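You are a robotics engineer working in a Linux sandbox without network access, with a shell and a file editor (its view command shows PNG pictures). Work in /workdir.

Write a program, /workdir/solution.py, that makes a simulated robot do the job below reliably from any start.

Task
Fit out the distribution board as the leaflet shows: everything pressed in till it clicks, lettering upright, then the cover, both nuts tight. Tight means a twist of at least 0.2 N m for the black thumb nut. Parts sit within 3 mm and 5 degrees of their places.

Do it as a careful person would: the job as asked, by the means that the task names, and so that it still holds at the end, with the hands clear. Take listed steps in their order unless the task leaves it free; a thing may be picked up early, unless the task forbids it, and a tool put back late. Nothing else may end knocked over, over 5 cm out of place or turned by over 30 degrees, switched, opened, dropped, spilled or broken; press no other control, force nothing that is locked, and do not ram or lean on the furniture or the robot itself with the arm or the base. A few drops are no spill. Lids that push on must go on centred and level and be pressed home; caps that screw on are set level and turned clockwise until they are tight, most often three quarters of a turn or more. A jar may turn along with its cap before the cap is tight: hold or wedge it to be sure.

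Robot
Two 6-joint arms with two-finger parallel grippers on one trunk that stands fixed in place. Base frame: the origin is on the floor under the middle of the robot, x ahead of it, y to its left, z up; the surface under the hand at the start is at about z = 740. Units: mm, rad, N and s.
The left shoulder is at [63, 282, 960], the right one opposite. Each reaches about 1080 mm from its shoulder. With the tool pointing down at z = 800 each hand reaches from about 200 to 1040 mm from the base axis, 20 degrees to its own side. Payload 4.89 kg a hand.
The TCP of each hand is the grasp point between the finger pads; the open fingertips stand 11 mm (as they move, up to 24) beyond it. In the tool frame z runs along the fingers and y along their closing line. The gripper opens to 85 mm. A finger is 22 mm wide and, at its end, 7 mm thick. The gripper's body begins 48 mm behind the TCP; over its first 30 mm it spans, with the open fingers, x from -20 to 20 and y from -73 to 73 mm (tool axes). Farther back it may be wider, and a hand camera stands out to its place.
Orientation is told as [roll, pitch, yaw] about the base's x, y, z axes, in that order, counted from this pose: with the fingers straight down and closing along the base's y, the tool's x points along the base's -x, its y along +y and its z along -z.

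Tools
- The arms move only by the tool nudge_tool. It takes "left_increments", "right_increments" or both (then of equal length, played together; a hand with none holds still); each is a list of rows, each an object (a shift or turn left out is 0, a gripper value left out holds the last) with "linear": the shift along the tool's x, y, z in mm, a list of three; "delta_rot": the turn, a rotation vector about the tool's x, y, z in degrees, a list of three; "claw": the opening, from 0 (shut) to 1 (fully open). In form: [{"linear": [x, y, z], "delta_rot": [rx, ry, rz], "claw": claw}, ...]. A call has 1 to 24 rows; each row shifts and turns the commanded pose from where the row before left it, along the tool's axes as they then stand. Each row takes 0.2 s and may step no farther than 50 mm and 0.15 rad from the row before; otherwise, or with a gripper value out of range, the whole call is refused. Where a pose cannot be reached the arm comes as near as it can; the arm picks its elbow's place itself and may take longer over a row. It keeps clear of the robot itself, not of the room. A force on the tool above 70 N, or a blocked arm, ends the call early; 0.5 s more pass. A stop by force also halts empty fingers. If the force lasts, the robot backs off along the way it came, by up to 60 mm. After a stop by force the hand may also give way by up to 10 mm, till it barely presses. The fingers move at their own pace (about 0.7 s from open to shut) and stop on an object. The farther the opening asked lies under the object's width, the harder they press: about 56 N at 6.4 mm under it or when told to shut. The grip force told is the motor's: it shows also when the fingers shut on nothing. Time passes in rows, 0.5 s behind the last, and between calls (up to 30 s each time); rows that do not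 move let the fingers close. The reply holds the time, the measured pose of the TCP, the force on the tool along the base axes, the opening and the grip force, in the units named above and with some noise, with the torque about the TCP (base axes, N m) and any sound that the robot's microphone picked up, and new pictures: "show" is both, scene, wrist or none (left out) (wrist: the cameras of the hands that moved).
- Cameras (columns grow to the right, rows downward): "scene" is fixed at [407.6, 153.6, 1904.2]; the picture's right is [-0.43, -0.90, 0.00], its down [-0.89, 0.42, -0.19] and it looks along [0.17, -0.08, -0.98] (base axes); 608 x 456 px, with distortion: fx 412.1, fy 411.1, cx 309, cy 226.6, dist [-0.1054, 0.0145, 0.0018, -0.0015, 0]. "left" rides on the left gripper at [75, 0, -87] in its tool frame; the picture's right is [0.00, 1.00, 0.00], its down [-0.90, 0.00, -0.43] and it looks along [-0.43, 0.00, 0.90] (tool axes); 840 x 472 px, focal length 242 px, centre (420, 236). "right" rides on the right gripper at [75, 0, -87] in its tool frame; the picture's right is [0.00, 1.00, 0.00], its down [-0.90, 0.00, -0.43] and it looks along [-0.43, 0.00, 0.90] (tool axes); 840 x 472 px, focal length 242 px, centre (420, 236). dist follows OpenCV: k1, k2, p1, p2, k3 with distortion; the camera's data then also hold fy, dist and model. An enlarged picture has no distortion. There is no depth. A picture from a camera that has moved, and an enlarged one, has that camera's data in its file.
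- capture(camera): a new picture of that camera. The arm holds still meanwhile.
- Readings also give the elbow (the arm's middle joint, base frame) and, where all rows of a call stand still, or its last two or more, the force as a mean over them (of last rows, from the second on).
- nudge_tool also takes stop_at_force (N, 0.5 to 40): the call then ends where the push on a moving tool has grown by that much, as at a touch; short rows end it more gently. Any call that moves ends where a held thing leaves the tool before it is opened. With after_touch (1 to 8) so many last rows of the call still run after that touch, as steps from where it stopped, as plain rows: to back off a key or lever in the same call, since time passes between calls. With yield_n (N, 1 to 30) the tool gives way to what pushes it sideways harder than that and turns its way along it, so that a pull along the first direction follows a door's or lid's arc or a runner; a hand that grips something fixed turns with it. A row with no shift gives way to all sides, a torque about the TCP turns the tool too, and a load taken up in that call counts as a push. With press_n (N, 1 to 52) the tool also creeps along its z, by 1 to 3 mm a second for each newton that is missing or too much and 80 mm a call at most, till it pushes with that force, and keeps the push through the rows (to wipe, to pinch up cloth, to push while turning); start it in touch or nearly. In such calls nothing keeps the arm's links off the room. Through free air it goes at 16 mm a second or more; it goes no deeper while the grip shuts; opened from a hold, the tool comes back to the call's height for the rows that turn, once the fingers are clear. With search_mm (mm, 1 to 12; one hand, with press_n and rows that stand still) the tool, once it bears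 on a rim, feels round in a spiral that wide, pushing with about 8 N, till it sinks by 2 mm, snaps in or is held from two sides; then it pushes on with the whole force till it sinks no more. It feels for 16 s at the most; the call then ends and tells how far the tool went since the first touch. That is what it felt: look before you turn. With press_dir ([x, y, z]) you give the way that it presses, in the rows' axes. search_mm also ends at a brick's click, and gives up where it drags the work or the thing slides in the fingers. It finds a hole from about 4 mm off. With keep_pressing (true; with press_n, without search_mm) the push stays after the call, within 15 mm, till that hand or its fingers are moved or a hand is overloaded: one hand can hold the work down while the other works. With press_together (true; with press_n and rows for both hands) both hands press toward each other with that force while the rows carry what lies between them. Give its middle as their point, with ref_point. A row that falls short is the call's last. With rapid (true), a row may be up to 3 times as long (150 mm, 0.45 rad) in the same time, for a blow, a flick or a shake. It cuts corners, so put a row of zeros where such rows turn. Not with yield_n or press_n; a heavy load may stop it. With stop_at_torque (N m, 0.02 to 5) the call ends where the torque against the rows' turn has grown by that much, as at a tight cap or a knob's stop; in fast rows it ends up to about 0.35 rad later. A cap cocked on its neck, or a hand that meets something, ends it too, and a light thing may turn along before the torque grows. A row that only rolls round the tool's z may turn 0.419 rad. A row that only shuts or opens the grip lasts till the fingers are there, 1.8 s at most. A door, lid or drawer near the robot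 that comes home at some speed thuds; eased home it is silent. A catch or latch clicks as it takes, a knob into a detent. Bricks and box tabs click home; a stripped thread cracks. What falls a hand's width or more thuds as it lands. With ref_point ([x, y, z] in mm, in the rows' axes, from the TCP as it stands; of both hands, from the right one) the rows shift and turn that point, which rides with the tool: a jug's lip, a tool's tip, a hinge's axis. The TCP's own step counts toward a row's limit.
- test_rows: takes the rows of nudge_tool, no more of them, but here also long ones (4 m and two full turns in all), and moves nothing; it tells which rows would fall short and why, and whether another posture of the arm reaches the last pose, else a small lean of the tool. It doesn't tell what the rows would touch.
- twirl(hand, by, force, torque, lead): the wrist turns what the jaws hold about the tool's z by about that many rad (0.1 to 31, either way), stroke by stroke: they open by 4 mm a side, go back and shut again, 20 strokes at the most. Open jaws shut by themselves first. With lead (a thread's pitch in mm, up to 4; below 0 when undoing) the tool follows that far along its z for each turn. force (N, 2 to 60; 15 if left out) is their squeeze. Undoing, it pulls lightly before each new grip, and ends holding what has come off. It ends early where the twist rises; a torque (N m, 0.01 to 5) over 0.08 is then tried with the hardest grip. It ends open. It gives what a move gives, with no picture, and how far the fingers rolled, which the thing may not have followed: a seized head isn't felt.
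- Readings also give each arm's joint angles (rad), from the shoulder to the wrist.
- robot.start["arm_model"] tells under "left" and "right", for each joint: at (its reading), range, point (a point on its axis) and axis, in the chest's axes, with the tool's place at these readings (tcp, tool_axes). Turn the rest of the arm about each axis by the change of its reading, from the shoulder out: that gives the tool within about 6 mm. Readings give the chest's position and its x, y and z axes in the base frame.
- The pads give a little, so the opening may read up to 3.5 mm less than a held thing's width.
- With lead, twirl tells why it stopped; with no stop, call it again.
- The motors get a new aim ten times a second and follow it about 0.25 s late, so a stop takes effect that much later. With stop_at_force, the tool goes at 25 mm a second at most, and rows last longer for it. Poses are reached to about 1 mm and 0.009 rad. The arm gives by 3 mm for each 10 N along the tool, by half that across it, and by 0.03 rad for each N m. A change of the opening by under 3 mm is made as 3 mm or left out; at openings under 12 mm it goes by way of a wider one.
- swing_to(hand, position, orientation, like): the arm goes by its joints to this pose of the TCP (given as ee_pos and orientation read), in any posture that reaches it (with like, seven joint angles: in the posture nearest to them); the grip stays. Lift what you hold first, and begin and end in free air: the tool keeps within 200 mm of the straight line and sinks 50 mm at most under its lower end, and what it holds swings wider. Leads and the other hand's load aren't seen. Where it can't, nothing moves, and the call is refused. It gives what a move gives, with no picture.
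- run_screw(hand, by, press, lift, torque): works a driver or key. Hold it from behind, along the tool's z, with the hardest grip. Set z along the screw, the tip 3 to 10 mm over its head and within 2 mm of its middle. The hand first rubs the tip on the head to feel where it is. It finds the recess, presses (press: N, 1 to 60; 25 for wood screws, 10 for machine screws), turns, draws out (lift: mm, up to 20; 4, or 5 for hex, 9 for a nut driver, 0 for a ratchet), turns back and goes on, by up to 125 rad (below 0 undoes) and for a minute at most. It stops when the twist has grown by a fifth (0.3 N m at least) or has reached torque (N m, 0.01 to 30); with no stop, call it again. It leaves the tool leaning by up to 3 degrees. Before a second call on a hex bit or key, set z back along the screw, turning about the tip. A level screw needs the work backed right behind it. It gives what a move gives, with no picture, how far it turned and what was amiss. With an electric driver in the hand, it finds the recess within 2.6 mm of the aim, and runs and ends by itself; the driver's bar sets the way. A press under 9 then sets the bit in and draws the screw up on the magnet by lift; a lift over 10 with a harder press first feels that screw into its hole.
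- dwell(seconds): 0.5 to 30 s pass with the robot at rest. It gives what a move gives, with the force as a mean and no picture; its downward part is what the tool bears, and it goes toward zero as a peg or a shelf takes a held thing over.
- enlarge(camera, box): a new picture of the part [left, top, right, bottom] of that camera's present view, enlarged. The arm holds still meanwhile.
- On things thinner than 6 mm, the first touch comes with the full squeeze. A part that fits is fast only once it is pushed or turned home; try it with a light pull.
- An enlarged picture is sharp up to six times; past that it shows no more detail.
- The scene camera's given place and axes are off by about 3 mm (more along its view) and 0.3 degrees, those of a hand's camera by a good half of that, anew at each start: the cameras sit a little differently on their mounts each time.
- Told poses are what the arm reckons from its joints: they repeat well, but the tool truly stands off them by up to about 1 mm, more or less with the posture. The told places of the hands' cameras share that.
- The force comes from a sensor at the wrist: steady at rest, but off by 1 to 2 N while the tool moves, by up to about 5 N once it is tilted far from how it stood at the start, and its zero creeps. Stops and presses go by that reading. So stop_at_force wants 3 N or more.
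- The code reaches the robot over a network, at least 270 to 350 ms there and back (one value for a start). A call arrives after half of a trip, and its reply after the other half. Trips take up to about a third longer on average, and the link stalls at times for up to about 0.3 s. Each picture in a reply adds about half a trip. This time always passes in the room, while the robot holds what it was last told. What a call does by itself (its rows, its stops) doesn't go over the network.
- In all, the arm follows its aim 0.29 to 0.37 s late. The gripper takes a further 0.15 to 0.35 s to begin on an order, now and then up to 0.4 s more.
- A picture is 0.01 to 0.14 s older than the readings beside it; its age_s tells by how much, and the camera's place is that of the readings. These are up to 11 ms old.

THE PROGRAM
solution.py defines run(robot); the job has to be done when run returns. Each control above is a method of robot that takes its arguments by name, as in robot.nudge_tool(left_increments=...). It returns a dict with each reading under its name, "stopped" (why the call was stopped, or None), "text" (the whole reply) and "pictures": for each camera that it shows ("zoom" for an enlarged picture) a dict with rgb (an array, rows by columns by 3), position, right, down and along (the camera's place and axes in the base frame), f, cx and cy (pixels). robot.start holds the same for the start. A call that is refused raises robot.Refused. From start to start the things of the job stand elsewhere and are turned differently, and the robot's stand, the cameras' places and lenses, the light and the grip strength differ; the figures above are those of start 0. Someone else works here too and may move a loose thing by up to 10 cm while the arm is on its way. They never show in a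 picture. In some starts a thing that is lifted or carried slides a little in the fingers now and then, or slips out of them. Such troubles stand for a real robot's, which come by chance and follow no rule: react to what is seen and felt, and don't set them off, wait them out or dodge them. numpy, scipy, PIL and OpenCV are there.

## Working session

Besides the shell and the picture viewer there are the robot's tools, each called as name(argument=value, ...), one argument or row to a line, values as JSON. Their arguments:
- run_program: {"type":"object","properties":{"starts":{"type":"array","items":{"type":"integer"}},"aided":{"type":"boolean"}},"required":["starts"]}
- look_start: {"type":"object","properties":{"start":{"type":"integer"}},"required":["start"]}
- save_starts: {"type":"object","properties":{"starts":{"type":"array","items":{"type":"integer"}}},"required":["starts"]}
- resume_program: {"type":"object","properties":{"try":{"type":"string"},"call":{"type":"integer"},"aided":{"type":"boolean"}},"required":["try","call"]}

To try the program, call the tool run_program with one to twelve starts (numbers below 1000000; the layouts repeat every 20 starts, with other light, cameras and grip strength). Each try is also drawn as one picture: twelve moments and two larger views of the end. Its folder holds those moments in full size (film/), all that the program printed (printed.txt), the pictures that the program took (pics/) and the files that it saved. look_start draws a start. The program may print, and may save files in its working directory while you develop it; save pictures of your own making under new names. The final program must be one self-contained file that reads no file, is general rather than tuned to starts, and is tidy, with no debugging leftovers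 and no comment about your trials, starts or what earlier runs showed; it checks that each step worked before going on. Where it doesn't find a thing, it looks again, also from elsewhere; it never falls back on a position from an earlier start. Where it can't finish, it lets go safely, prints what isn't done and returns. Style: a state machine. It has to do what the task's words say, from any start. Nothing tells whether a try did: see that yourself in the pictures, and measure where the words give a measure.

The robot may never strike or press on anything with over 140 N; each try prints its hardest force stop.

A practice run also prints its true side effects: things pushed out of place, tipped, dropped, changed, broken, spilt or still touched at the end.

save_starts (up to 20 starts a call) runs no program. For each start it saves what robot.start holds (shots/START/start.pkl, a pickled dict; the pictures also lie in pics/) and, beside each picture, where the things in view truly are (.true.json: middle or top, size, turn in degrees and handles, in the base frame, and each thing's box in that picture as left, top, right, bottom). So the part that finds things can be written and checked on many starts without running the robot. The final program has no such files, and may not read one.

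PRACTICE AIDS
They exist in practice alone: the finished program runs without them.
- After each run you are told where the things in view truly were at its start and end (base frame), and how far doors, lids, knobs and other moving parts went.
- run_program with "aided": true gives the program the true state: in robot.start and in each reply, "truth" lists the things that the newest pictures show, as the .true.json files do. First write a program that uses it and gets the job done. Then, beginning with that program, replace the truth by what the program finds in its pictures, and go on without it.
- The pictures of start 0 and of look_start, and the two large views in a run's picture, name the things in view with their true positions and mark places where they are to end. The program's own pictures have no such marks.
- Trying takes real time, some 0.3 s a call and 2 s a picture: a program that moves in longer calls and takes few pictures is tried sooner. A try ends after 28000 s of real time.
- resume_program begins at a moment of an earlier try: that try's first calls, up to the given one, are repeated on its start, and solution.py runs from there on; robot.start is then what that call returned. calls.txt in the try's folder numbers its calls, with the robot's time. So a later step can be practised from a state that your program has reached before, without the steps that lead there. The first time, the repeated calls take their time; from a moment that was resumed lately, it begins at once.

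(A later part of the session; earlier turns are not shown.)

```bash
cd /workdir; cat src/40_arm.py src/45_room.py src/55_leaflet.py
```

```text
# ---------------------------------------------------------------------- arms

OPEN = 85.0
DOWN = np.diag([-1.0, 1.0, -1.0])


def tip(opening):
    """How far the fingertips stand beyond the TCP."""
    return 0.96 * np.sqrt(57.15 ** 2 - (opening / 2 - 4.9) ** 2) - 30.3


def gripper_boxes(opening, shut):
    """The ranges, in the tool's frame, that the gripper fills between two openings: fingers first, in pairs."""
    inner, outer, end = shut / 2, opening / 2, tip(shut)
    finger = [(11, (inner, outer + 7), (end - 37.5, end)), (7.5, (inner + 7, outer + 14.5), (end - 45, end - 6)),
              (19.5, (inner, outer + 35), (-50, end - 36))]
    return ([(x, sorted(s * np.array(y)), z) for x, y, z in finger for s in (-1, 1)]
            + [(20, 75, (-98, -47)), (42, 42, (-300, -98)), ((-54, 65), 15, (-118, -80)), ((65, 100), 15, (-117, -88))])


@lru_cache(None)
def gripper_shape(opening):
    """What the gripper hides. Its pads are taken a little thick, since edges that touch them are no guide."""
    return Shape([box(*ranges, BLACK) for ranges in gripper_boxes(opening, opening - 1.6)])


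@lru_cache(None)
def gripper_blocks(opening, shut):
    """The room that the gripper needs, with more to spare the farther a piece is from the fingertips."""
    blocks = sum((block(corners(*ranges)) for ranges in gripper_boxes(opening, shut)), Blocks())
    blocks.halves[4:] += np.array([1.5, 1.5, 4, 6, 5, 5])[:, None]
    return blocks


def open_pads_shape():
    """The fully open pads as the hand's camera sees them."""
    rim = [(s * (6.25 + 4.75 * np.cos(a)), 6.25 + 4.75 * np.sin(a))
           for s in (-1, 1) for a in np.linspace(0, np.pi / 2, 5)] + [(11, -26.5), (-11, -26.5)]
    return Shape([Solid([(x, s * y, z) for x, z in rim for y in layer], colour)
                  for s in (-1, 1) for layer, colour in (((42.7, 44.23), BLACK), ((44.23, 49.31), GREY))])


def frames(x, y, positions):
    T = np.tile(np.eye(4), (len(positions), 1, 1))
    T[:, :3] = np.stack([x, y, np.cross(x, y), positions], axis=2)
    return T


class Arm:
    """One arm's reach and links, in the posture that it starts in. Poses come in stacks."""
    UPPER, FORE, SIDE, WRIST, TOOL = 425.0, 392.0, 134.0, 100.0, 242.0

    def __init__(self, side, start):
        self.side, self.sign = side, 1 if side == "left" else -1
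        self.base = np.add(start["chest position"], start["arm_model"][side]["point"][0])

    def bearings(self, positions, approaches):
        """The wrist's middle, the arm's direction, the normal of its plane and the wrist's outward axis."""
        wrist = positions - self.TOOL * approaches
        x, y, _ = (wrist - self.base).T
        phi = np.arctan2(y, x) + self.sign * np.arcsin(self.SIDE / np.maximum(np.hypot(x, y), self.SIDE))
        radial = np.column_stack([np.cos(phi), np.sin(phi), 0 * phi])
        lateral = np.cross(Z, radial)
        return wrist, radial, lateral, unit(np.cross(approaches, lateral))

    def rolls(self, T):
        """The last joint's angle: zero with the camera toward the robot."""
        outward = self.bearings(T[:, :3, 3], T[:, :3, 2])[3]
        return np.arctan2((T[:, :3, 0] * np.cross(T[:, :3, 2], outward)).sum(1), -(T[:, :3, 0] * outward).sum(1))

    def poses(self, positions, approaches, rolls):
        outward = self.bearings(positions, approaches)[3]
        x = np.sin(rolls)[:, None] * np.cross(approaches, outward) - np.cos(rolls)[:, None] * outward
        return frames(x, np.cross(approaches, x), positions)

    def stretch(self, T):
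        """The distance from the shoulder to the forearm's end."""
        wrist, radial, _, outward = self.bearings(T[:, :3, 3], T[:, :3, 2])
        end = wrist - self.WRIST * outward - self.base
        return np.hypot((end * radial).sum(1), end[:, 2])

    def reaches(self, T):
        lateral, stretch = self.bearings(T[:, :3, 3], T[:, :3, 2])[2], self.stretch(T)
        return ((stretch < 805) & (stretch > 230) & (np.abs((T[:, :3, 2] * lateral).sum(1)) < 0.9)
                & (np.abs(self.rolls(T)) < np.radians(170)))

    def links(self, T):
        wrist, radial, lateral, outward = self.bearings(T[:, :3, 3], T[:, :3, 2])
        knuckle = wrist - self.WRIST * outward
        end = knuckle + self.sign * self.SIDE * lateral
        far = np.minimum(self.stretch(T), self.UPPER + self.FORE)
        lean = (np.arctan2(((end - self.base) * radial).sum(1), end[:, 2] - self.base[2])
                - np.arccos(np.clip((self.UPPER ** 2 + far ** 2 - self.FORE ** 2) / (2 * self.UPPER * far), -1, 1)))
        elbow = self.base + self.UPPER * (np.sin(lean)[:, None] * radial + np.cos(lean)[:, None] * Z)
        links = [(frames(unit(end - elbow), lateral, (end + elbow) / 2), (self.FORE / 2 + 42, 45, 42)),
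                 (frames(outward, lateral, (end + knuckle) / 2), (42, self.SIDE / 2 + 50, 42)),
                 (frames(outward, lateral, (wrist + knuckle) / 2), (self.WRIST / 2 + 55, 42, 42))]
        return Blocks(np.stack([poses for poses, _ in links], axis=1), np.tile([h for _, h in links], (len(T), 1)))

    def glide(self, A, B, pace):
        """Poses from A to B, at most pace mm apart, on which the last joint stays within its range."""
        rolls = self.rolls(np.array([A, B]))
        count = max(1, int(np.ceil(apart(A, B)[0] / pace)))
        while True:
            t = np.linspace(0, 1, count + 1)[:, None]
            T = self.poses(A[:3, 3] + t * (B[:3, 3] - A[:3, 3]), unit(A[:3, 2] + t * (B[:3, 2] - A[:3, 2])),
                           rolls[0] + t[:, 0] * (rolls[1] - rolls[0]))
            turned = np.linalg.norm(rotvec(T[:-1, :3, :3].swapaxes(1, 2) @ T[1:, :3, :3]), axis=1).max()
            if turned <= 0.14:
                return T[1:]
            count = int(np.ceil(count * turned / 0.135))


class Blocked(Exception):
    """A hand met something where the way seemed free."""


class Dropped(Exception):
    """The part is no longer between the fingers."""


class NoWay(Exception):
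    """No route leads to a pose."""


@dataclass
class Load:
    """What a hand holds: G is the tool's pose in the part's frame."""
    shape: Shape
    G: np.ndarray
    width: float


class Hand(Arm):
    """An arm with its gripper and camera, and the calls that work them."""

    def __init__(self, side, robot, readings):
        super().__init__(side, robot.start)
        self.robot, self.readings = robot, readings
        picture = robot.start["pictures"][side]
        self.whole = View(picture, inverse(self.pose) @ camera_of(picture))
        self.mount_error = np.eye(4)
        self.load = None
        self.clicks = 0

    def reading(self, name):
        return np.array(self.readings[f"{self.side}_{name}"], float)

    @property
    def pose(self):
        return pose(self.reading("ee_pos"), Rotation.from_euler("xyz", self.reading("orientation")).as_matrix() @ DOWN)

    @property
    def opening(self):
        return float(np.clip(self.reading("opening"), 0, OPEN))

    @property
    def held_pose(self):
        return self.pose @ inverse(self.load.G)

    @property
    def blocks(self):
        """The room that the gripper and its load take, in the tool's frame."""
        blocks = gripper_blocks(round(self.opening), round(self.opening))
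        return blocks + self.load.shape.blocks.at(inverse(self.load.G)) if self.load else blocks

    def note(self, reply):
        self.readings.update({key: value for key, value in reply.items() if key != "pictures"})
        self.clicks += any(line.startswith("heard") and ("snap" in line or "click" in line)
                           for line in reply["text"].splitlines())
        if self.load and self.opening < self.load.width - 7:
            raise Dropped
        return reply

    def send(self, rows, **options):
        return self.note(self.robot.nudge_tool(**{f"{self.side}_increments": rows}, **options))

    def follow(self, poses, **options):
        """Runs through the poses. Tells whether the hand was stopped on the way."""
        for some in np.array_split(poses, -(-len(poses) // 24)):
            steps = [inverse(a) @ b for a, b in zip([self.pose, *some], some)]
            rows = [{"linear": s[:3, 3].tolist(), "delta_rot": np.degrees(rotvec(s[:3, :3])).tolist()} for s in steps]
            if self.send(rows, **options)["stopped"]:
                return True
        return False

    def go(self, goal, pace=40.0):
        """Goes straight to the goal through free air."""
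        for _ in range(3):
            if self.follow(self.glide(self.pose, goal, pace)):
                raise Blocked
            if max(apart(self.pose, goal)) < 2.5:
                return
        raise Blocked

    def feel(self, goal, pace, force):
        """Goes straight toward the goal till it meets this force. Tells whether it did."""
        return self.follow(self.glide(self.pose, goal, pace), stop_at_force=force)

    def creep(self, goal, pace=5.0, force=6.0):
        """Goes to the goal close by other things, ready to stop at a touch."""
        if self.feel(goal, pace, force):
            raise Blocked

    def settle(self, goal, point, within=0.25):
        """Works off what the joints lag, till a point of the tool's frame stands where the goal has it."""
        for _ in range(4):
            if np.linalg.norm((carry(self.pose, point) - carry(goal, point))[:2]) < within and apart(self.pose, goal)[1] < 0.25:
                return
            self.follow(self.glide(self.pose, goal, 10))

    def push(self, forces):
        """Pushes straight down with one force after the other till something clicks, and eases off again."""
        down = (-Z @ self.pose[:3, :3]).tolist()
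        for force in forces:
            if not self.clicks:
                self.send([{}] * 9, press_n=force, press_dir=down)
        self.send([{}] * 5, press_n=1, press_dir=down)

    def grip(self, opening):
        if abs(opening - self.opening) > 1.5 or opening == 0:
            self.send([{"claw": float(np.clip(opening / OPEN, 0, 1))}])

    def let_go(self, opening):
        self.load = None
        self.grip(opening)

    def picture(self, frame):
        picture = self.note(self.robot.enlarge(camera=self.side, box=[float(v) for v in frame]))["pictures"]["zoom"]
        return View(picture, camera_of(picture) @ self.mount_error, [(gripper_shape(round(self.opening)), self.pose)])

    def look(self, points):
        """A picture, enlarged as far as it still holds these points."""
        size = self.whole.size
        pixels = np.clip(self.whole.project(carry(inverse(self.pose), points)), 0, size)
        extent = size * np.clip(((np.ptp(pixels, axis=0) + 12) / size).max(), 1 / 5, 1)
        corner = np.clip((pixels.min(0) + pixels.max(0) - extent) / 2, 0, size - extent)
        return self.picture([*corner, *(corner + extent)])

    def calibrate(self):
        """Finds from the open fingers how the camera truly sits on the gripper. Tells whether they showed well."""
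        view = self.picture([260, 200, 580, 380])
        view.hidden = []
        found = fit(open_pads_shape(), self.pose, [view], slack(1.2, 0.15), (4, 2.5, 1.5, 0.8, 0.5))
        if found.quality > 0.5:
            self.mount_error = self.mount_error @ inverse(view.camera) @ self.pose @ inverse(found.T) @ view.camera
        return found.quality > 0.7

# ------------------------------------------------------------------ the room

@dataclass(eq=False)
class Thing:
    """A loose thing. lost: it is not at T. sure: it is known which way round it lies."""
    kind: Kind
    T: np.ndarray = None
    lost: bool = False
    sure: bool = False

    @property
    def centre(self):
        return carry(self.T, self.kind.shape.centre)


TABLE_TOP = block(corners((0, 1600), 1200, (TABLE - 100, TABLE)))
NEIGHBOURS = (block(corners((0, 1600), (760, 1200), (TABLE, TABLE + 200)))
              + block(corners((0, 1600), (-1200, -760), (TABLE, TABLE + 200)))
              + block(corners((1240, 1600), 1200, (TABLE, TABLE + 300))))
TRUNK = block(corners((-200, 190), 400, (0, 1100)))
UNSEEN = block(corners((0, 1600), 1200, (TABLE, TABLE + 270)))


class Room:
    """What is known of the board, the parts fitted in it and the loose things."""

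    def __init__(self):
        self.board = None
        self.assembly = BOARD.shape
        self.fitted = []
        self.loose = []
        self.mat = WORK_AREA

    def note_fitted(self, thing, seat):
        self.loose.remove(thing)
        self.fitted.append((thing.kind.shape, seat))
        solids = [Solid(carry(seat, s.points), s.colour, s.is_print) for s in thing.kind.shape.solids]
        self.assembly = Shape(self.assembly.solids + solids)

    def loose_shapes(self, *without):
        return [(t.kind.shape, t.T) for t in self.loose if not t.lost and t not in without]

    def known(self, *without):
        """The shapes and poses of all known things but these."""
        built = [(shape, self.board @ seat) for shape, seat in [(BOARD.shape, np.eye(4))] + self.fitted]
        return built + self.loose_shapes(*without)

    def obstacles(self, *without):
        return TABLE_TOP + NEIGHBOURS + TRUNK + (UNSEEN if self.board is None else blocks_of(self.known(*without)))

    def free_places(self, thing, count=10):
        """Places on the mat with room all round, not far from the robot nor from the thing."""
        places = grid(np.clip(self.mat + [[50], [-50]], (380, -500), (800, 500)), 20, TABLE)
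        posts = block([(0, 0, 5), (0, 0, 100)]).at(spun(np.eye(4), 0 * Z, places, [0]))
        room = posts.gaps(bounds_of(self.known(thing)), thing.kind.shape.radius + 90) - thing.kind.shape.radius
        cost = np.linalg.norm(places - thing.centre, axis=1) / 300 + np.abs(places[:, 0] - 560) / 250 - room / 25
        cost[room < 8] = np.inf
        found = []
        while len(found) < count and np.isfinite(cost.min()):
            found.append((cost.min() + 3.6, places[cost.argmin()]))
            cost[np.linalg.norm(places - found[-1][1], axis=1) < 80] = np.inf
        return found

# ----------------------------------------------------------------- the steps

@dataclass(eq=False)
class Step:
    """One part to fit: its seat in the board's frame, the point of it on which fingertips can push it home,
    and how far above its seat it may begin to bear."""
    kind: Kind
    seat: np.ndarray
    push_at: tuple = None
    bears: float = 3.0


RAIL = 14.5
BREAKER_SLOTS = (18, 36, 54, 72)
PLAN_PANEL = corners((55, 146), (8, 82), [0])
PLAN_STRIPS = np.array([(x, 45.7, 0) for x in (105.9, 111.6, 117.3, 123.0)])
PLAN_PAPER = np.array([(x, 21.0, 0) for x in range(82, 120, 3)])
INKS = {GREEN: (-1, 1.4, -0.4), RED: (1.4, -0.8, -0.6), BLUE: (-0.9, -0.3, 1.2), YELLOW: (0.8, 0.6, -1.4)}


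def read_breaker_order(view, sheet):
    """The breakers' colours from left to right in the leaflet's plan view, or None if they don't show plainly."""
    def colours(points):
        return np.log(sample(view.blurred(1.5), view.project(carry(sheet, points))) + 8)

    paper, readings = np.median(colours(PLAN_PAPER), axis=0), []
    for shift, order in itertools.product(np.arange(-2, 2.1, 0.5), itertools.permutations(INKS)):
        inks = np.mean([colours(PLAN_STRIPS + (shift, up, 0)) for up in (-1, 0, 1)], axis=0) - paper
        inks -= inks.mean(1, keepdims=True)
        likeness = (unit(inks) * unit([INKS[colour] for colour in order])).sum(1)
        readings.append(((likeness * np.minimum(1, np.linalg.norm(inks, axis=1) / 0.25)).min(), order))
    score, order = max(readings)
    return order if score > 0.5 else None


def leaflet_steps(breaker_order):
    nose = (0, 6, 66)
    return [Step(NEUTRAL_BAR, pose((-45, 68, 13)), (0, 0, 26)),
            Step(EARTH_BAR, pose((45, 68, 13)), (0, 0, 26)),
            Step(SURGE_BASE, pose((-36, 0, RAIL)), (0, 0, 22)),
            Step(MAIN_SWITCH, pose((-63, 0, RAIL)), nose),
            Step(CARTRIDGE, pose((-36, 0, RAIL + 22)), (3, 0, 44), 15.5),
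            Step(TRIP, pose((-9, 0, RAIL)), nose),
            *(Step(BREAKERS[colour], pose((x, 0, RAIL)), nose) for colour, x in zip(breaker_order, BREAKER_SLOTS)),
            Step(BUSBAR, pose((36, -33.75, 49.5)), (0, -1.5, 20)),
            Step(COVER, pose((0, 0, 28))),
            *(Step(NUT, pose((x, y, 75)), bears=12.0) for x, y in STUDS)]
```

```bash
cd /workdir; cat src/50_plan.py
```

```text
# ------------------------------------------------------------------ planning

STANDOFF = 90.0
STEEPEST = np.cos(np.radians(66))
WAY_IN = np.array([pose(-back * Z) for back in (0, 20, 45, STANDOFF)])
WAY_UP = np.array([pose(up * Z) for up in (20, 45, STANDOFF)])


@dataclass
class Grasps:
    """Tool poses in a part's frame that share a grip, with how poor a hold each gives."""
    G: np.ndarray
    cost: np.ndarray
    width: float
    fitting: bool


@lru_cache(None)
def grasps_of(kind):
    """For each grip, the ways to lay the fingers on it that keep the gripper off the rest of the part."""
    found = []
    for number, stretch in enumerate(kind.grips):
        frame, (half_x, half_width, half_z) = stretch.poses[0], stretch.halves[0]
        width = round(2 * half_width, 1)
        turns = np.array([pose(R=turn(Y, a) @ turn(Z, b)) for a in range(0, 360, 10) for b in (0, 180)])
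        depths = [*np.arange(-3, 2, 0.8), *np.arange(2, 22, 1.5)]
        shifts = np.array([pose((x, 0, z)) for x in range(-9, 10, 3) for z in depths])
        tips = (turns[:, None] @ shifts).reshape(-1, 4, 4)
        cells = (np.arange(12) + 0.5) / 6 - 1
        face = np.array([(u * half_x, 0, v * half_z) for u in cells for v in cells])
        across, _, along = ((face - tips[:, None, :3, 3]) @ tips[:, :3, :3]).transpose(2, 0, 1)
        touching = (np.abs(across) < 10) & (along < -0.5) & (along > -30)
        area = touching.mean(1) * 4 * half_x * half_z
        off_centre = np.linalg.norm(touching @ face / np.maximum(touching.sum(1), 1)[:, None], axis=1)
        cost = (5 * np.maximum(0, 1 - area / min(330, 3.4 * half_x * half_z)) + 0.08 * off_centre
                + 0.3 * np.maximum(0, -along.max(1)) + 0.03 * np.abs(across.mean(1)))
        fitting = number < kind.fitting_grips
        G = frame @ tips[area > 65] @ pose(-tip(width) * Z)
        body = kind.shape.blocks
        apart_from_grip = body.gaps(block([frame[:3, 3]]), 1) > 0
        body = Blocks(body.poses[apart_from_grip], body.halves[apart_from_grip])
        gaps = gripper_blocks(min(width + 8, OPEN), width + 2.2).at(G).gaps(body, 1)
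        clear = gaps.reshape(len(G), -1).min(1) > 0.9
        found.append(Grasps(G[clear], cost[area > 65][clear] + 0.3 * (not fitting), width, fitting))
    return found


def clearance(hand, tools, opening, width, obstacles):
    """For each tool pose: the least gap to anything there and on the ways in and up; -inf if out of reach."""
    poses = np.concatenate([tools[:, None] @ WAY_IN, WAY_UP @ tools[:, None]], axis=1)
    reached = hand.reaches(poses.reshape(-1, 4, 4)).reshape(poses.shape[:2]).all(1)
    gaps = np.full(len(tools), -np.inf)
    if reached.any():
        poses = poses[reached].reshape(-1, 4, 4)
        fingers = gripper_blocks(opening, width).at(poses).gaps(obstacles, 6).reshape(reached.sum(), -1)
        links = hand.links(poses).gaps(obstacles, 21).reshape(reached.sum(), -1) - 15
        gaps[reached] = np.minimum(fingers.min(1), links.min(1))
    return gaps


def strain(hand, tools):
    """How awkward each tool pose is for the arm."""
    return 0.15 * np.abs(hand.rolls(tools)) + np.maximum(0, hand.stretch(tools) - 760) / 40


def above_table(tools, width):
    blocks = gripper_blocks(min(width + 12, OPEN), width)
    poses = tools[:, None] @ blocks.poses
    return (poses[..., 2, 3] - (np.abs(poses[..., 2, :3]) * blocks.halves).sum(2)).min(1) - TABLE


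@dataclass
class Move:
    """One pick and place: the part goes to target, which is its seat or a place on the mat.

    G is the tool's pose in the part's frame. The closing fingers turn the part on the mat by twist degrees."""
    hand: Hand
    G: np.ndarray
    width: float
    opening: float
    target: np.ndarray
    fitting: bool
    cost: float
    twist: float = 0.0


def twisted(kind, T, degrees):
    return nudged(T, np.append(0 * Z, np.radians(degrees) * Z), carry(T, kind.shape.centre))


def release_opening(width):
    return min(width + 7, OPEN)


class Planner:
    """Finds the next move that brings a thing nearer to its seat."""

    def __init__(self, room, hands, thing, seat, *ignored):
        self.hands, self.kind = hands, thing.kind
        self.obstacles = room.obstacles(thing, *ignored)
        self.off_table = Blocks(self.obstacles.poses[1:], self.obstacles.halves[1:])
        self.seats = np.array([room.board @ seat @ pose(R=R) for R in (np.eye(3), *self.kind.alike)])
        self.places = room.free_places(thing)
        self.fits = {}

    def next_move(self, T):
        """The first move of the shortest chain of moves to the seat."""
        return next(filter(None, (self.chain(T, stops) for stops in range(4))), None)

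    def move_aside(self, T, twists=(0,)):
        """A move to a free place that leaves the thing lying as it does."""
        for twist in twists:
            if moves := list(self.staging_moves(T, [self.kind.rest_near(T)], twist)):
                return min(moves, key=lambda move: move.cost)
        return None

    def chain(self, T, stops):
        if stops == 0:
            return min(self.fitting_moves(T), key=lambda move: move.cost, default=None)
        now = self.kind.rest_near(T)
        rests = [rest for rest in self.kind.rests[:6] if rest is now or rest[2, 2] > T[2, 2] + 0.3]
        rests = [rest for rest in rests if angle(rest[2, :3], T[2, :3]) < 125 and 1 - rest[2, 2] < stops - 0.5]
        moves = sorted(self.staging_moves(T, rests), key=lambda move: move.cost)
        chains = (replace(move, cost=move.cost + rest.cost) for move in moves[:24 // stops]
                  if (rest := self.chain(move.target, stops - 1)))
        return min(itertools.islice(chains, 3), key=lambda move: move.cost, default=None)

    def picks(self, hand, T, grasps, cost, twist=0):
        """The best few of these grasps that the hand can take at T: index, opening and cost of each."""
        tools = twisted(self.kind, T, twist) @ grasps.G
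        usable = np.nonzero(np.isfinite(cost) & (tools[:, 2, 2] < -STEEPEST))[0]
        height = above_table(tools[usable], grasps.width)
        cost = cost[usable] + 0.25 * np.maximum(0, 3 - height) + strain(hand, tools[usable])
        order = [i for i in np.argsort(cost) if height[i] > 1.4]
        best = {}
        for first in range(0, len(order), 100):
            index = np.array(order[first:first + 100])
            if len(best) > 3 or best and cost[index[0]] > min(pick[2] for pick in best.values()) + 1:
                break
            for spare in (14, 8):
                opening, some = min(grasps.width + spare + abs(twist) / 2, OPEN), tools[usable[index]]
                gaps = clearance(hand, some, opening, grasps.width, self.off_table)
                if twist:
                    to_part = gripper_blocks(opening, opening).at(some).gaps(self.kind.shape.blocks.at(T), 6)
                    gaps = np.minimum(gaps, to_part.reshape(len(some), -1).min(1))
                total = cost[index] + 0.4 * (6 - gaps) + (spare < 14)
                for i, value in zip(usable[index[gaps > 1.5]], total[gaps > 1.5]):
                    way = tuple(np.round(20 * grasps.G[i, :3, 0]))
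                    if way not in best or value < best[way][2]:
                        best[way] = (i, opening, value)
        return sorted(best.values(), key=lambda pick: pick[2])[:3]

    def seat_costs(self, hand, grasps):
        """For each grasp: what it costs at the best of the equal seats, and which that is."""
        if (hand, id(grasps)) not in self.fits:
            tilt = np.degrees(np.arccos(np.clip(-grasps.G[:, 2, 2], -1, 1)))
            on_axis = np.hypot(*grasps.G[:, :2, 3].T) < 0.5
            usable = np.nonzero((on_axis & (tilt < 1) if self.kind is NUT else tilt < 35) & (grasps.cost < 4))[0]
            costs = np.full((len(self.seats), len(tilt)), np.inf)
            for row, seat in zip(costs, self.seats):
                tools = seat @ grasps.G[usable]
                gaps = clearance(hand, tools, release_opening(grasps.width), grasps.width, self.obstacles)
                cost = tilt[usable] / 3 + strain(hand, tools) + 0.25 * np.maximum(0, 2.5 - gaps)
                row[usable] = np.where(gaps > 0.9, cost, np.inf)
            self.fits[hand, id(grasps)] = costs.min(0), costs.argmin(0)
        return self.fits[hand, id(grasps)]

    def fitting_moves(self, T):
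        for hand, grasps in itertools.product(self.hands, grasps_of(self.kind)):
            if grasps.fitting and T[2, 2] > 0.5:
                at_seat, seat = self.seat_costs(hand, grasps)
                for i, opening, cost in self.picks(hand, T, grasps, grasps.cost + at_seat):
                    cost += crossing(hand, T)
                    yield Move(hand, grasps.G[i], grasps.width, opening, self.seats[seat[i]], True, cost)

    def staging_moves(self, T, rests, twist=0):
        """Moves to the mat that leave the part in one of these rests."""
        for hand, rest, grasps in itertools.product(self.hands, rests, grasps_of(self.kind)):
            put = shifted(rest, TABLE * Z) @ grasps.G
            height = above_table(put, grasps.width)
            leans = (1 + put[:, 2, 2]) ** 2 + (1 + (T @ grasps.G)[:, 2, 2]) ** 2
            cost = grasps.cost + 0.25 * np.maximum(0, 4 - height) + 12 * leans
            cost = np.where((put[:, 2, 2] < -STEEPEST) & (height > 2), cost, np.inf)
            for i, opening, cost in self.picks(hand, T, grasps, cost, twist):
                for target, more in self.targets(hand, rest, grasps.G[i], grasps.width):
                    total = cost + more + crossing(hand, T) + 3 * (1 - rest[2, 2])
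                    yield Move(hand, grasps.G[i], grasps.width, opening, target, False, total, twist)

    def targets(self, hand, rest, G, width):
        """The best few poses on the mat, well apart in heading, in which the hand can leave the part."""
        if not self.places:
            return
        yaws = np.arange(0, 360, 15)
        pivot = carry(rest, self.kind.shape.centre) * (1, 1, 0)
        poses = spun(rest, pivot, np.array([place for _, place in self.places]), yaws)
        gaps = clearance(hand, poses @ G, min(width + 12, OPEN), width, self.off_table)
        cost = np.repeat([cost for cost, _ in self.places], len(yaws)) + strain(hand, poses @ G) + 0.5 * (6 - gaps)
        cost = np.where(gaps > 3, cost + crossing(hand, poses), np.inf).reshape(-1, len(yaws))
        for _ in range(3):
            place, yaw = np.unravel_index(cost.argmin(), cost.shape)
            if np.isfinite(cost[place, yaw]):
                yield poses[place * len(yaws) + yaw], cost[place, yaw]
            cost[:, np.cos(np.radians(yaws - yaws[yaw])) > 0.2] = np.inf


def crossing(hand, T):
    """What it costs for a hand to work over on the other's side."""
    return np.maximum(0.0, 60 - hand.sign * T[..., 1, 3]) / 120


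def route(hand, goal, obstacles, room=14.0):
    """Poses by which the hand and its load get to the goal with room to spare, or None."""
    start, body = hand.pose, hand.blocks

    def gaps(poses):
        return np.minimum(body.at(poses).gaps(obstacles, room + 1).reshape(len(poses), -1).min(1),
                          hand.links(poses).gaps(obstacles, room + 11).reshape(len(poses), -1).min(1) - 10)

    def raised(T, z, inward):
        return shifted(T, (z - T[2, 3]) * Z + inward * unit((hand.base - T[:3, 3]) * (1, 1, 0)))

    def options():
        yield [goal]
        for more, inward in itertools.product((0, 35, 70, 120, 180, 260), (0, 100)):
            z = max(start[2, 3], goal[2, 3]) + more
            over = [raised(start, z, inward), raised(goal, z, inward)]
            hub = pose((460, (start[1, 3] + goal[1, 3]) / 2, z), DOWN)
            for ways in (over, [over[0], hub, over[1]]):
                yield ways + [goal]

    ends = np.array([start, goal])
    for ways in options():
        ways = [b for a, b in zip([start, *ways], ways) if max(apart(a, b)) > 1 or b is goal]
        poses = np.vstack([hand.glide(a, b, 12) for a, b in zip([start, *ways], ways)])
        aside = np.linalg.norm(poses[:, None, :2, 3] - ends[:, :2, 3], axis=2)
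        needed = np.minimum(room, (gaps(ends) - 0.5 + 0.2 * aside).min(1))
        within = hand.reaches(poses) | (np.linalg.norm(poses[:, :3, 3] - start[:3, 3], axis=1) < 25)
        if within.all() and (gaps(poses) >= needed).all():
            return ways
    return None


def viewpoints(hands, point, normal, obstacles, blockers, heights):
    """Hands and poses from which a camera sees a point that faces along normal: the best first, well apart."""
    offsets = [(r * np.cos(a), r * np.sin(a), up) for r in (0, 70, 130, 190) for up in heights
               for a in np.radians(range(0, 360 if r else 1, 30))]
    rolls = np.radians(range(-150, 151, 30))
    positions, offers = np.repeat(point + np.array(offsets), len(rolls), axis=0), []
    for hand in hands:
        tools = hand.poses(positions, np.tile(-Z, (len(positions), 1)), np.tile(rolls, len(offsets)))
        cameras = tools @ hand.whole.camera
        sight = point - cameras[:, :3, 3]
        _, down, ahead = (unit(sight)[:, None] @ cameras[:, :3, :3])[:, 0].T
        facing = -unit(sight) @ normal
        cost = np.linalg.norm(sight, axis=1) / 100 + 7 - 3 * facing - 4 * ahead + strain(hand, tools) + crossing(hand, tools)
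        usable = hand.reaches(tools) & (facing > 0.4) & (ahead > 0.75) & (down < 0.12) & (down > -0.5)
        offers += [(cost[i], hand, tools[i], cameras[i, :3, 3]) for i in np.nonzero(usable)[0]]
    used = []
    for _, hand, tool, eye in sorted(offers, key=lambda offer: offer[0]):
        rays = unit(point - eye + 4 * np.vstack([np.eye(3), -np.eye(3)]))
        if (all(np.linalg.norm(eye - other) > 110 for other in used)
                and (gripper_blocks(OPEN, OPEN).at(tool) + hand.links(tool[None])).gaps(obstacles).min() > 25
                and all(shape.cast(T, eye, rays)[0].min() > np.linalg.norm(point - eye) - 8 for shape, T in blockers)):
            used.append(eye)
            yield hand, tool
```

```bash
cd /workdir; cat src/60_job.py
```

```text
# ------------------------------------------------------------------- the job

BIG_THINGS = [BOARD, LEAFLET, COVER]
PARTS = [CARTON, NEUTRAL_BAR, EARTH_BAR, MAIN_SWITCH, SURGE_BASE, CARTRIDGE, TRIP, *BREAKERS.values()]
DARK_PARTS = [BUSBAR, NUT, NUT]
SURVEY_HEIGHT = TABLE + 310
SURVEY_STATIONS = (((520, 130), (825, 170), (825, 430), (520, 400)), ((430, 60), (700, 60), (760, 310), (600, 500)))
WIDE = (140, 0, 700, 315)
TRIES = 14


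def around(point, radius):
    return point + radius * np.array(corners(1, 1, [0]))


def levelled(kind, T):
    """T set square on the table, if it is about so."""
    rest = kind.rest_near(T)
    centre = carry(T, kind.shape.centre)
    height = TABLE + carry(rest, kind.shape.centre)[2]
    if angle(rest[2, :3], T[2, :3]) > 6 or abs(centre[2] - height) > 4:
        return T
    R = aligning(T[:3, :3] @ rest[2, :3], Z) @ T[:3, :3]
    return pose((*centre[:2], height) - R @ kind.shape.centre, R)


class Job:
    """The state machine: each state is a method that does one thing, checks it and returns the next state."""

    def __init__(self, robot):
        self.robot = robot
        readings = dict(robot.start)
        self.hands = [Hand(side, robot, readings) for side in ("left", "right")]
        self.room = Room()
        self.steps = None
        self.surveys = self.tries = self.misses = self.troubles = 0
        self.thing = self.move = self.seat = self.reason = None

    def run(self, state):
        while state:
            try:
                state = state()
            except Dropped:
                state = self.after_trouble(self.after_drop)
            except (Blocked, NoWay, self.robot.Refused):
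                state = self.after_trouble(self.back_off)

    def after_trouble(self, state):
        self.troubles += 1
        return state if self.troubles < 25 else self.fail("the arms kept being stopped") if self.troubles < 28 else None

    def fail(self, reason):
        self.reason = self.reason or reason
        return self.finish

    # -- moving about

    def other(self, hand):
        return self.hands[hand is self.hands[0]]

    def obstacles(self, hand):
        other = self.other(hand)
        held = [self.thing] if hand.load else []
        return self.room.obstacles(*held) + other.blocks.at(other.pose) + other.links(other.pose[None])

    def travel(self, hand, goal, park_other=True):
        if park_other:
            self.park(self.other(hand))
        ways = route(hand, goal, self.obstacles(hand))
        if ways is None:
            raise NoWay
        for way in ways:
            hand.go(way)

    def park(self, hand):
        goal = pose((450, hand.sign * 500, TABLE + 340), DOWN)
        if apart(hand.pose, goal)[0] > 30:
            self.travel(hand, goal, park_other=False)

    # -- looking

    def refind(self, thing, view):
        """Fits a loose thing anew in a close view. Tells whether it is still about where it was."""
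        kind, known = thing.kind, self.room.known(thing)
        found = fit(kind.shape, levelled(kind, thing.T), [view], slack((4, 4, 0.8), (0.5, 0.5, 5)), (5, 2.5, 1.2, 0.8), known)
        if found.quality > 0.5 and found.count > 15:
            thing.T = found.T
            return True
        return False

    def review(self, view, *without):
        """Notes which of the other loose things in this view are gone from their places."""
        for thing in self.room.loose:
            shape = thing.kind.shape
            if thing in without or thing.lost or view.scale(thing.centre) < 0.9:
                continue
            if view.holds(view.project(carry(thing.T, shape.edges[0]))).mean() > 0.6:
                found = fit(shape, thing.T, [view], slack(2.5, 1.5), (4, 2), self.room.known(thing))
                thing.lost = found.count > 40 and found.quality < 0.3

    def search_for(self, things, views, area, ways):
        """Looks for lost things in these views."""
        evidence = [Evidence(view, self.room.known()) for view in views]
        for group in (BIG_THINGS, PARTS, DARK_PARTS):
            wanted = [thing for thing in things if thing.lost and thing.kind in group]
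            for kind, T in search([thing.kind for thing in wanted], evidence, self.room.known(), area, ways=ways):
                thing = next(thing for thing in wanted if thing.lost and thing.kind is kind)
                thing.T, thing.lost, thing.sure = levelled(kind, T), False, False

    # -- states: finding out what there is

    def survey(self):
        """Looks the whole mat over from above, and finds what is not yet known."""
        room, views, first = self.room, [], self.room.board is None
        for hand in self.hands:
            hand.grip(OPEN)
            calibrated = not first
            for x, y in SURVEY_STATIONS[self.surveys % 2]:
                self.travel(hand, pose((x, hand.sign * y, SURVEY_HEIGHT), DOWN))
                calibrated = calibrated or hand.calibrate()
                views.append(hand.picture(WIDE))
        self.travel(hand, pose((480, -40, SURVEY_HEIGHT), turn(Y, -42) @ DOWN))
        views.append(hand.picture((210, 40, 630, 276)))
        self.surveys += 1
        if first:
            evidence = [Evidence(view) for view in views]
            room.mat = mat_outline(evidence)
            found = search(BIG_THINGS, evidence, [], room.mat)
            room.board = dict(found).get(BOARD)
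            if room.board is None:
                return self.survey if self.surveys < 3 else self.fail("the board was not found")
            room.loose = [Thing(kind, dict(found).get(kind), kind not in dict(found))
                          for kind in BIG_THINGS[1:] + PARTS + DARK_PARTS]
        for view in views * (not first):
            self.review(view)
        self.search_for(room.loose, views, room.mat, 3 if first else 6)
        if any(thing.lost for thing in room.loose if thing.kind is not CARTON) and self.surveys < 2:
            return self.survey
        return self.choose if self.steps else self.read_leaflet

    def read_leaflet(self):
        leaflet = self.room.loose[0]
        if leaflet.lost:
            return self.fail("the leaflet was not found")
        sheet = leaflet.T @ SHEET
        panel = carry(sheet, PLAN_STRIPS.mean(0))
        elsewhere = viewpoints(self.hands, panel, sheet[:3, 2], self.room.obstacles(), self.room.known(leaflet), (150, 220))
        for hand, tool in itertools.chain([(self.hands[1], None)], itertools.islice(elsewhere, 3)):
            if tool is not None:
                self.travel(hand, tool)
            view = hand.look(carry(leaflet.T, LEAFLET.shape.points))
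            sheet = fit(LEAFLET.shape, leaflet.T, [view], slack(3, 1), (4, 2, 1), self.room.known(leaflet)).T @ SHEET
            if order := read_breaker_order(hand.look(carry(sheet, PLAN_PANEL)), sheet):
                self.steps = leaflet_steps(order)
                return self.choose
        return self.fail("the leaflet could not be read")

    def choose(self):
        """Takes up the leaflet's next step."""
        if not self.steps:
            return self.finish
        step = self.steps[0]
        seat = (self.room.board @ step.seat)[:3, 3]
        self.thing = min((thing for thing in self.room.loose if thing.kind is step.kind),
                         key=lambda thing: np.inf if thing.lost else np.linalg.norm(thing.centre - seat))
        self.tries += 1
        if self.tries > TRIES:
            return self.fail(f"the {step.kind.name} could not be fitted")
        if any(thing.lost and thing.T is not None for thing in self.room.loose):
            return self.seek
        if self.thing.lost:
            return self.survey if self.surveys < 6 else self.fail(f"the {step.kind.name} was not found")
        return self.identify if step.kind.mark and not self.thing.sure else self.plan

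    def seek(self):
        """Looks from several sides round the place where a lost thing was last."""
        thing = next(thing for thing in self.room.loose if thing.lost and thing.T is not None)
        point, views = np.append(thing.centre[:2], TABLE + 20), []
        area = np.clip(point[:2] + [[-180], [180]], *WORK_AREA)
        for hand, tool in itertools.islice(viewpoints(self.hands, point, Z, self.room.obstacles(), [], (220, 290)), 4):
            self.travel(hand, tool)
            hand.grip(OPEN)
            views.append(hand.look(around(point, 170)))
            self.review(views[-1])
            if len(views) > 1:
                self.search_for(self.room.loose, views, area, 6)
            if not thing.lost:
                return self.choose
        thing.T = None
        return self.choose

    def identify(self):
        """Finds which way round a nearly symmetric part lies, by looking for its mark."""
        thing, room = self.thing, self.room
        point, normal, colour = thing.kind.mark
        doubtful = list(range(len(thing.kind.twins) + 1))
        untried = list(doubtful)
        while untried and len(doubtful) > 1:
            V = thing.kind.variants(thing.T)[untried.pop(0)]
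            sights = viewpoints(self.hands, carry(V, point), V[:3, :3] @ normal, room.obstacles(), room.known(thing),
                                (110, 150, 210))
            hand, tool = next(sights, (None, None))
            if hand is None:
                continue
            self.travel(hand, tool)
            view = hand.look(around(thing.centre, 90))
            if not self.refind(thing, view):
                thing.lost = True
                return self.choose
            variants = thing.kind.variants(thing.T)
            signs = {i: mark_shows(view, thing.kind, variants[i], room.known(thing)) for i in doubtful}
            doubtful = [i for i in doubtful if signs[i]] or [i for i in doubtful if signs[i] is None] or doubtful
            untried = [i for i in untried if i in doubtful]
        thing.T, thing.sure = thing.kind.variants(thing.T)[doubtful[0]], len(doubtful) == 1
        return self.plan

    # -- states: fetching a part

    def plan(self):
        """Chooses the next move: of the part itself, or of another that hems it in."""
        thing, seat = self.thing, self.steps[0].seat
        planner = Planner(self.room, self.hands, thing, seat)
        self.move = planner.next_move(thing.T) or planner.move_aside(thing.T, (0, 12, -12))
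        for other in self.room.loose:
            if (not self.move and other is not thing and other.kind.grips and not other.lost
                    and np.linalg.norm(other.centre - thing.centre) < other.kind.shape.radius + 130
                    and Planner(self.room, self.hands, thing, seat, other).move_aside(thing.T)):
                self.move = Planner(self.room, self.hands, other, seat).move_aside(other.T)
                self.thing = other if self.move else thing
        self.move = self.move or planner.move_aside(thing.T, (24, -24, 36, -36))
        if not self.move:
            return self.fail(f"the {thing.kind.name} lies where the fingers cannot take it")
        self.seat = inverse(self.room.board) @ self.move.target
        return self.approach

    def grasp_pose(self):
        return twisted(self.thing.kind, self.thing.T, self.move.twist) @ self.move.G

    def approach(self):
        """Stands off the part and looks whether it still lies as planned."""
        thing, move, hand = self.thing, self.move, self.move.hand
        self.travel(hand, self.grasp_pose() @ WAY_IN[-1])
        hand.grip(OPEN)
        view = hand.look(around(thing.centre, thing.kind.shape.radius + 60))
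        planned = thing.T
        thing.lost = not self.refind(thing, view)
        self.review(view, thing)
        if thing.kind.twins and not thing.kind.mark and not thing.lost:
            thing.T = best_variant(thing.kind, thing.T, [Evidence(view, self.room.known(thing))])
        if any(t.lost and t.T is not None for t in self.room.loose) or max(apart(planned, thing.T)) > 10:
            return self.choose
        if clearance(hand, self.grasp_pose()[None], move.opening, move.width, self.room.obstacles(thing))[0] < 0.3:
            return self.choose
        return self.grasp

    def grasp(self):
        thing, move, hand = self.thing, self.move, self.move.hand
        tool = self.grasp_pose()
        hand.grip(move.opening)
        hand.creep(tool @ pose(-35 * Z))
        hand.settle(tool @ pose(-35 * Z), tip(move.width) * Z, 0.5)
        if hand.feel(tool, 3, 5) and apart(hand.pose, tool)[0] > 2.5:
            raise Blocked
        hand.grip(0)
        if not -4 < hand.opening - move.width < 2.5 + abs(move.twist) / 3:
            hand.grip(move.opening)
            raise Blocked
        G = inverse(twisted(thing.kind, thing.T, move.twist)) @ hand.pose
        G[:3, :3] = aligning(G[:3, 1], move.G[:3, 1]) @ G[:3, :3]
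        hand.load = Load(thing.kind.shape, G @ pose((move.G[:3, 3] - G[:3, 3]) @ G[:3, 1] * Y), hand.opening)
        hand.go(shifted(hand.pose, 15 * Z), 5)
        hand.go(shifted(hand.pose, 45 * Z), 20)
        return self.bring if move.fitting else self.set_down

    def see_load(self, points):
        """Takes a picture and finds in it how the part lies in the fingers. Returns it, or None if the part isn't seen."""
        hand, shape = self.move.hand, self.thing.kind.shape
        view = hand.look(np.vstack([carry(hand.held_pose, shape.points), points]))
        axes, known = hand.pose[:3, :3], self.room.known(self.thing)
        found = fit(shape, hand.held_pose, [view], slack(0.6, 0.2, axes), (2, 1, 0.6), known)
        if found.quality < 0.8:
            slides = [pose((x, 0, z + 15), turn(Y, a)) @ pose(-15 * Z)
                      for x in (-6, 0, 6) for z in (-5, 0, 6, 12) for a in (-24, -12, 0, 12, 24)]
            prior = slack((3, 0.6, 3), (0.5, 3, 0.5), axes)
            rough = [fit(shape, hand.pose @ slide @ inverse(hand.load.G), [view], prior, (4, 2)) for slide in slides]
            again = fit(shape, max(rough, key=Fit.support).T, [view], prior, (1.5, 0.8, 0.6), known)
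            found = again if again.support() > found.support() + 0.06 else found
        if found.quality < 0.45:
            return None
        hand.load.G = inverse(found.T) @ hand.pose
        view.hidden.append((shape, found.T))
        return view

    def set_down(self):
        """Stands the part on the mat and lets go."""
        thing, hand, target = self.thing, self.move.hand, self.move.target
        self.travel(hand, shifted(target, 40 * Z) @ hand.load.G)
        self.see_load(around(carry(target, thing.kind.shape.centre), 40))
        hand.go(shifted(target, 30 * Z) @ hand.load.G, 10)
        if not hand.feel(shifted(target, 4 * Z) @ hand.load.G, 3, 5):
            hand.feel(shifted(target, -14 * Z) @ hand.load.G, 0.8, 4)
        thing.T = levelled(thing.kind, hand.held_pose)
        hand.let_go(min(hand.opening + 12, OPEN))
        hand.go(hand.pose @ pose(-25 * Z), 8)
        hand.go(hand.pose @ pose(-55 * Z), 25)
        return self.choose

    def put_aside(self):
        """Finds a free place for the part in the hand, to take it anew."""
        hand, kind = self.move.hand, self.thing.kind
        planner = Planner(self.room, self.hands, self.thing, self.steps[0].seat)
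        for rest in sorted(kind.rests, key=lambda rest: -rest[2, :3] @ hand.held_pose[2, :3])[:2]:
            for target, _ in planner.targets(hand, rest, hand.load.G, hand.load.width):
                self.move = replace(self.move, target=target, fitting=False)
                return self.set_down
        return self.fail("there is no free place on the mat")

    # -- states: fitting a part

    def over_seat(self, aside, up):
        return self.room.board @ shifted(self.seat, (aside, 0, up)) @ self.move.hand.load.G

    def way_down(self):
        """The height from which the part comes down freely, and how far aside and how low it may come so."""
        hand, obstacles = self.move.hand, self.room.obstacles(self.thing)
        heights = np.arange(120, 9, -3)

        def lowest(aside, room):
            gaps = hand.blocks.at([self.over_seat(aside, up) for up in heights]).gaps(obstacles, 20)
            free = np.minimum.accumulate(gaps.reshape(len(heights), -1).min(1)) > room
            return heights[max(free.sum() - 1, 0)]

        low = min(((aside, lowest(aside, 2.8)) for aside in (0, 4, -4)), key=lambda way: way[1] + 3 * abs(way[0]))
        return lowest(low[0], 15), low

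    def see_seat(self):
        """Finds the part in the fingers and the board in one picture."""
        view = self.see_load(carry(self.room.board, np.clip(around(self.seat[:3, 3], 70), -120, 120)))
        if view is None:
            return False
        found = fit(self.room.assembly, self.room.board, [view], slack((2, 2, 1.5), (0.25, 0.25, 0.6)), (3, 1.5, 0.8, 0.6))
        if found.quality > 0.45:
            self.room.board = found.T
        return found.quality > 0.45

    def fingers_fit(self):
        hand = self.move.hand
        return clearance(hand, self.over_seat(0, 0)[None], release_opening(hand.load.width), hand.load.width,
                         self.room.obstacles(self.thing))[0] > -0.3

    def bring(self):
        """Carries the part over its seat."""
        high, (aside, _) = self.way_down()
        self.travel(self.move.hand, self.over_seat(aside, high))
        self.misses = 0
        return self.insert if self.see_seat() and self.fingers_fit() else self.put_aside

    def insert(self):
        """Lowers the part into its seat till it bears."""
        hand, step = self.move.hand, self.steps[0]
        _, (aside, low) = self.way_down()
        hand.clicks = 0
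        hand.go(self.over_seat(aside, max(low, self.height())), 10)
        if hand.feel(self.over_seat(aside, low), 5, 6) or not self.see_seat() or not self.fingers_fit():
            return self.lift_out
        if aside:
            hand.feel(self.over_seat(0, low), 2, 8)
        hand.settle(self.over_seat(0, low), inverse(hand.load.G)[:3, 3])
        hand.feel(self.over_seat(0, min(low, step.bears + 1)), 2.5, 6)
        for force in (6, 14):
            if self.height() > step.bears - 1 and not hand.clicks:
                hand.feel(shifted(hand.pose, -(self.height() - step.bears + 4 + force / 2) * Z), 1, force)
        if self.height() > step.bears + 0.5:
            return self.lift_out
        return self.screw if step.kind is NUT else self.press

    def height(self):
        """How far the part in the hand stands above its seat."""
        return (inverse(self.room.board @ self.seat) @ self.move.hand.held_pose)[2, 3]

    def lift_out(self):
        """Draws a part that does not go in back out, for another go or to take it anew."""
        hand = self.move.hand
        hand.go(shifted(hand.pose, (self.way_down()[0] - self.height()) * Z), 6)
        self.misses += 1
        return self.insert if self.misses < 3 and self.see_seat() and self.fingers_fit() else self.put_aside

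    def press(self):
        """Pushes the part home till it clicks."""
        hand = self.move.hand
        hand.push((12,) if self.thing.kind is COVER else (20,) if self.thing.kind is BUSBAR else (24, 38, 52))
        self.height()
        self.thing.T = hand.held_pose
        hand.let_go(release_opening(hand.load.width))
        return self.verify

    def push(self):
        """Pushes a part that lies loose in its seat home with the shut fingertips."""
        hand, seat = self.move.hand, self.room.board @ self.steps[0].seat
        tools = np.array([seat @ pose(self.steps[0].push_at, turn(Z, yaw) @ DOWN) @ pose(-tip(0) * Z)
                          for yaw in range(0, 360, 90)])
        obstacles = self.room.obstacles(self.thing) + self.thing.kind.shape.blocks.at(shifted(seat, -3 * Z))
        tool = tools[np.argmax(clearance(hand, tools, 0, 0, obstacles) - strain(hand, tools))]
        self.misses += 1
        hand.grip(0)
        self.travel(hand, tool @ pose(-50 * Z))
        hand.settle(tool @ pose(-50 * Z), tip(0) * Z, 0.5)
        hand.feel(tool, 3, 5)
        hand.push((24, 38, 52))
        return self.verify

    def screw(self):
        hand = self.move.hand
        self.thing.T, hand.load = hand.held_pose, None
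        for _ in range(4):
            reply = hand.note(self.robot.twirl(hand=hand.side, by=25, force=20, torque=0.4, lead=1.0))
            if reply["stopped"]:
                break
        return self.verify

    def verify(self):
        """Draws the hand back and looks whether the part sits in its place."""
        hand, thing, room, step = self.move.hand, self.thing, self.room, self.steps[0]
        hand.go(hand.pose @ pose(-25 * Z), 6)
        hand.go(hand.pose @ pose(-50 * Z), 25)
        hand.grip(OPEN)
        shape, seat = thing.kind.shape, room.board @ self.seat
        view = hand.look(np.vstack([carry(seat, shape.points), around(seat[:3, 3], 60)]))
        board = fit(room.assembly, room.board, [view], slack(1.5, 0.3), (2, 1, 0.6), [(shape, seat)]).T
        seat = board @ self.seat
        found = fit(shape, seat, [view], slack(2, 2), (3, 1.5, 0.8, 0.6), [(room.assembly, board)])
        distance, tilt = apart(found.T, seat)
        in_place = found.quality > 0.5 and distance < 2.5 and tilt < 4
        if hand.clicks or in_place and not step.push_at:
            room.note_fitted(thing, self.seat)
            self.steps.pop(0)
            self.tries = 0
            return self.choose
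        thing.T = found.T if found.quality > 0.5 else thing.T
        return self.push if step.push_at and self.misses < 3 else self.choose

    # -- states: when something goes wrong

    def after_drop(self):
        hand = self.move.hand
        self.thing.T, self.thing.lost = hand.held_pose, True
        hand.load = None
        hand.go(shifted(hand.pose, 60 * Z), 20)
        return self.choose

    def back_off(self):
        """Draws back from an unexpected touch, and has what lies there looked at anew."""
        hand = self.move.hand if self.move else None
        if hand and hand.pose[2, 3] < TABLE + 160:
            hand.go(shifted(hand.pose, 70 * Z) if hand.load else hand.pose @ pose(-70 * Z), 10)
        if hand and hand.load:
            return self.put_aside
        if self.thing in self.room.loose:
            self.thing.lost = True
        return self.choose if self.steps else self.survey

    def finish(self):
        for hand in self.hands:
            if not hand.load:
                self.park(hand)
        if self.reason:
            left = ", ".join(step.kind.name for step in self.steps) if self.steps else "everything"
            print(f"Not done, because {self.reason}. Still to fit: {left}.")
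        else:
            print("The board is fitted out.")


def run(robot):
    job = Job(robot)
    job.run(job.survey)
```

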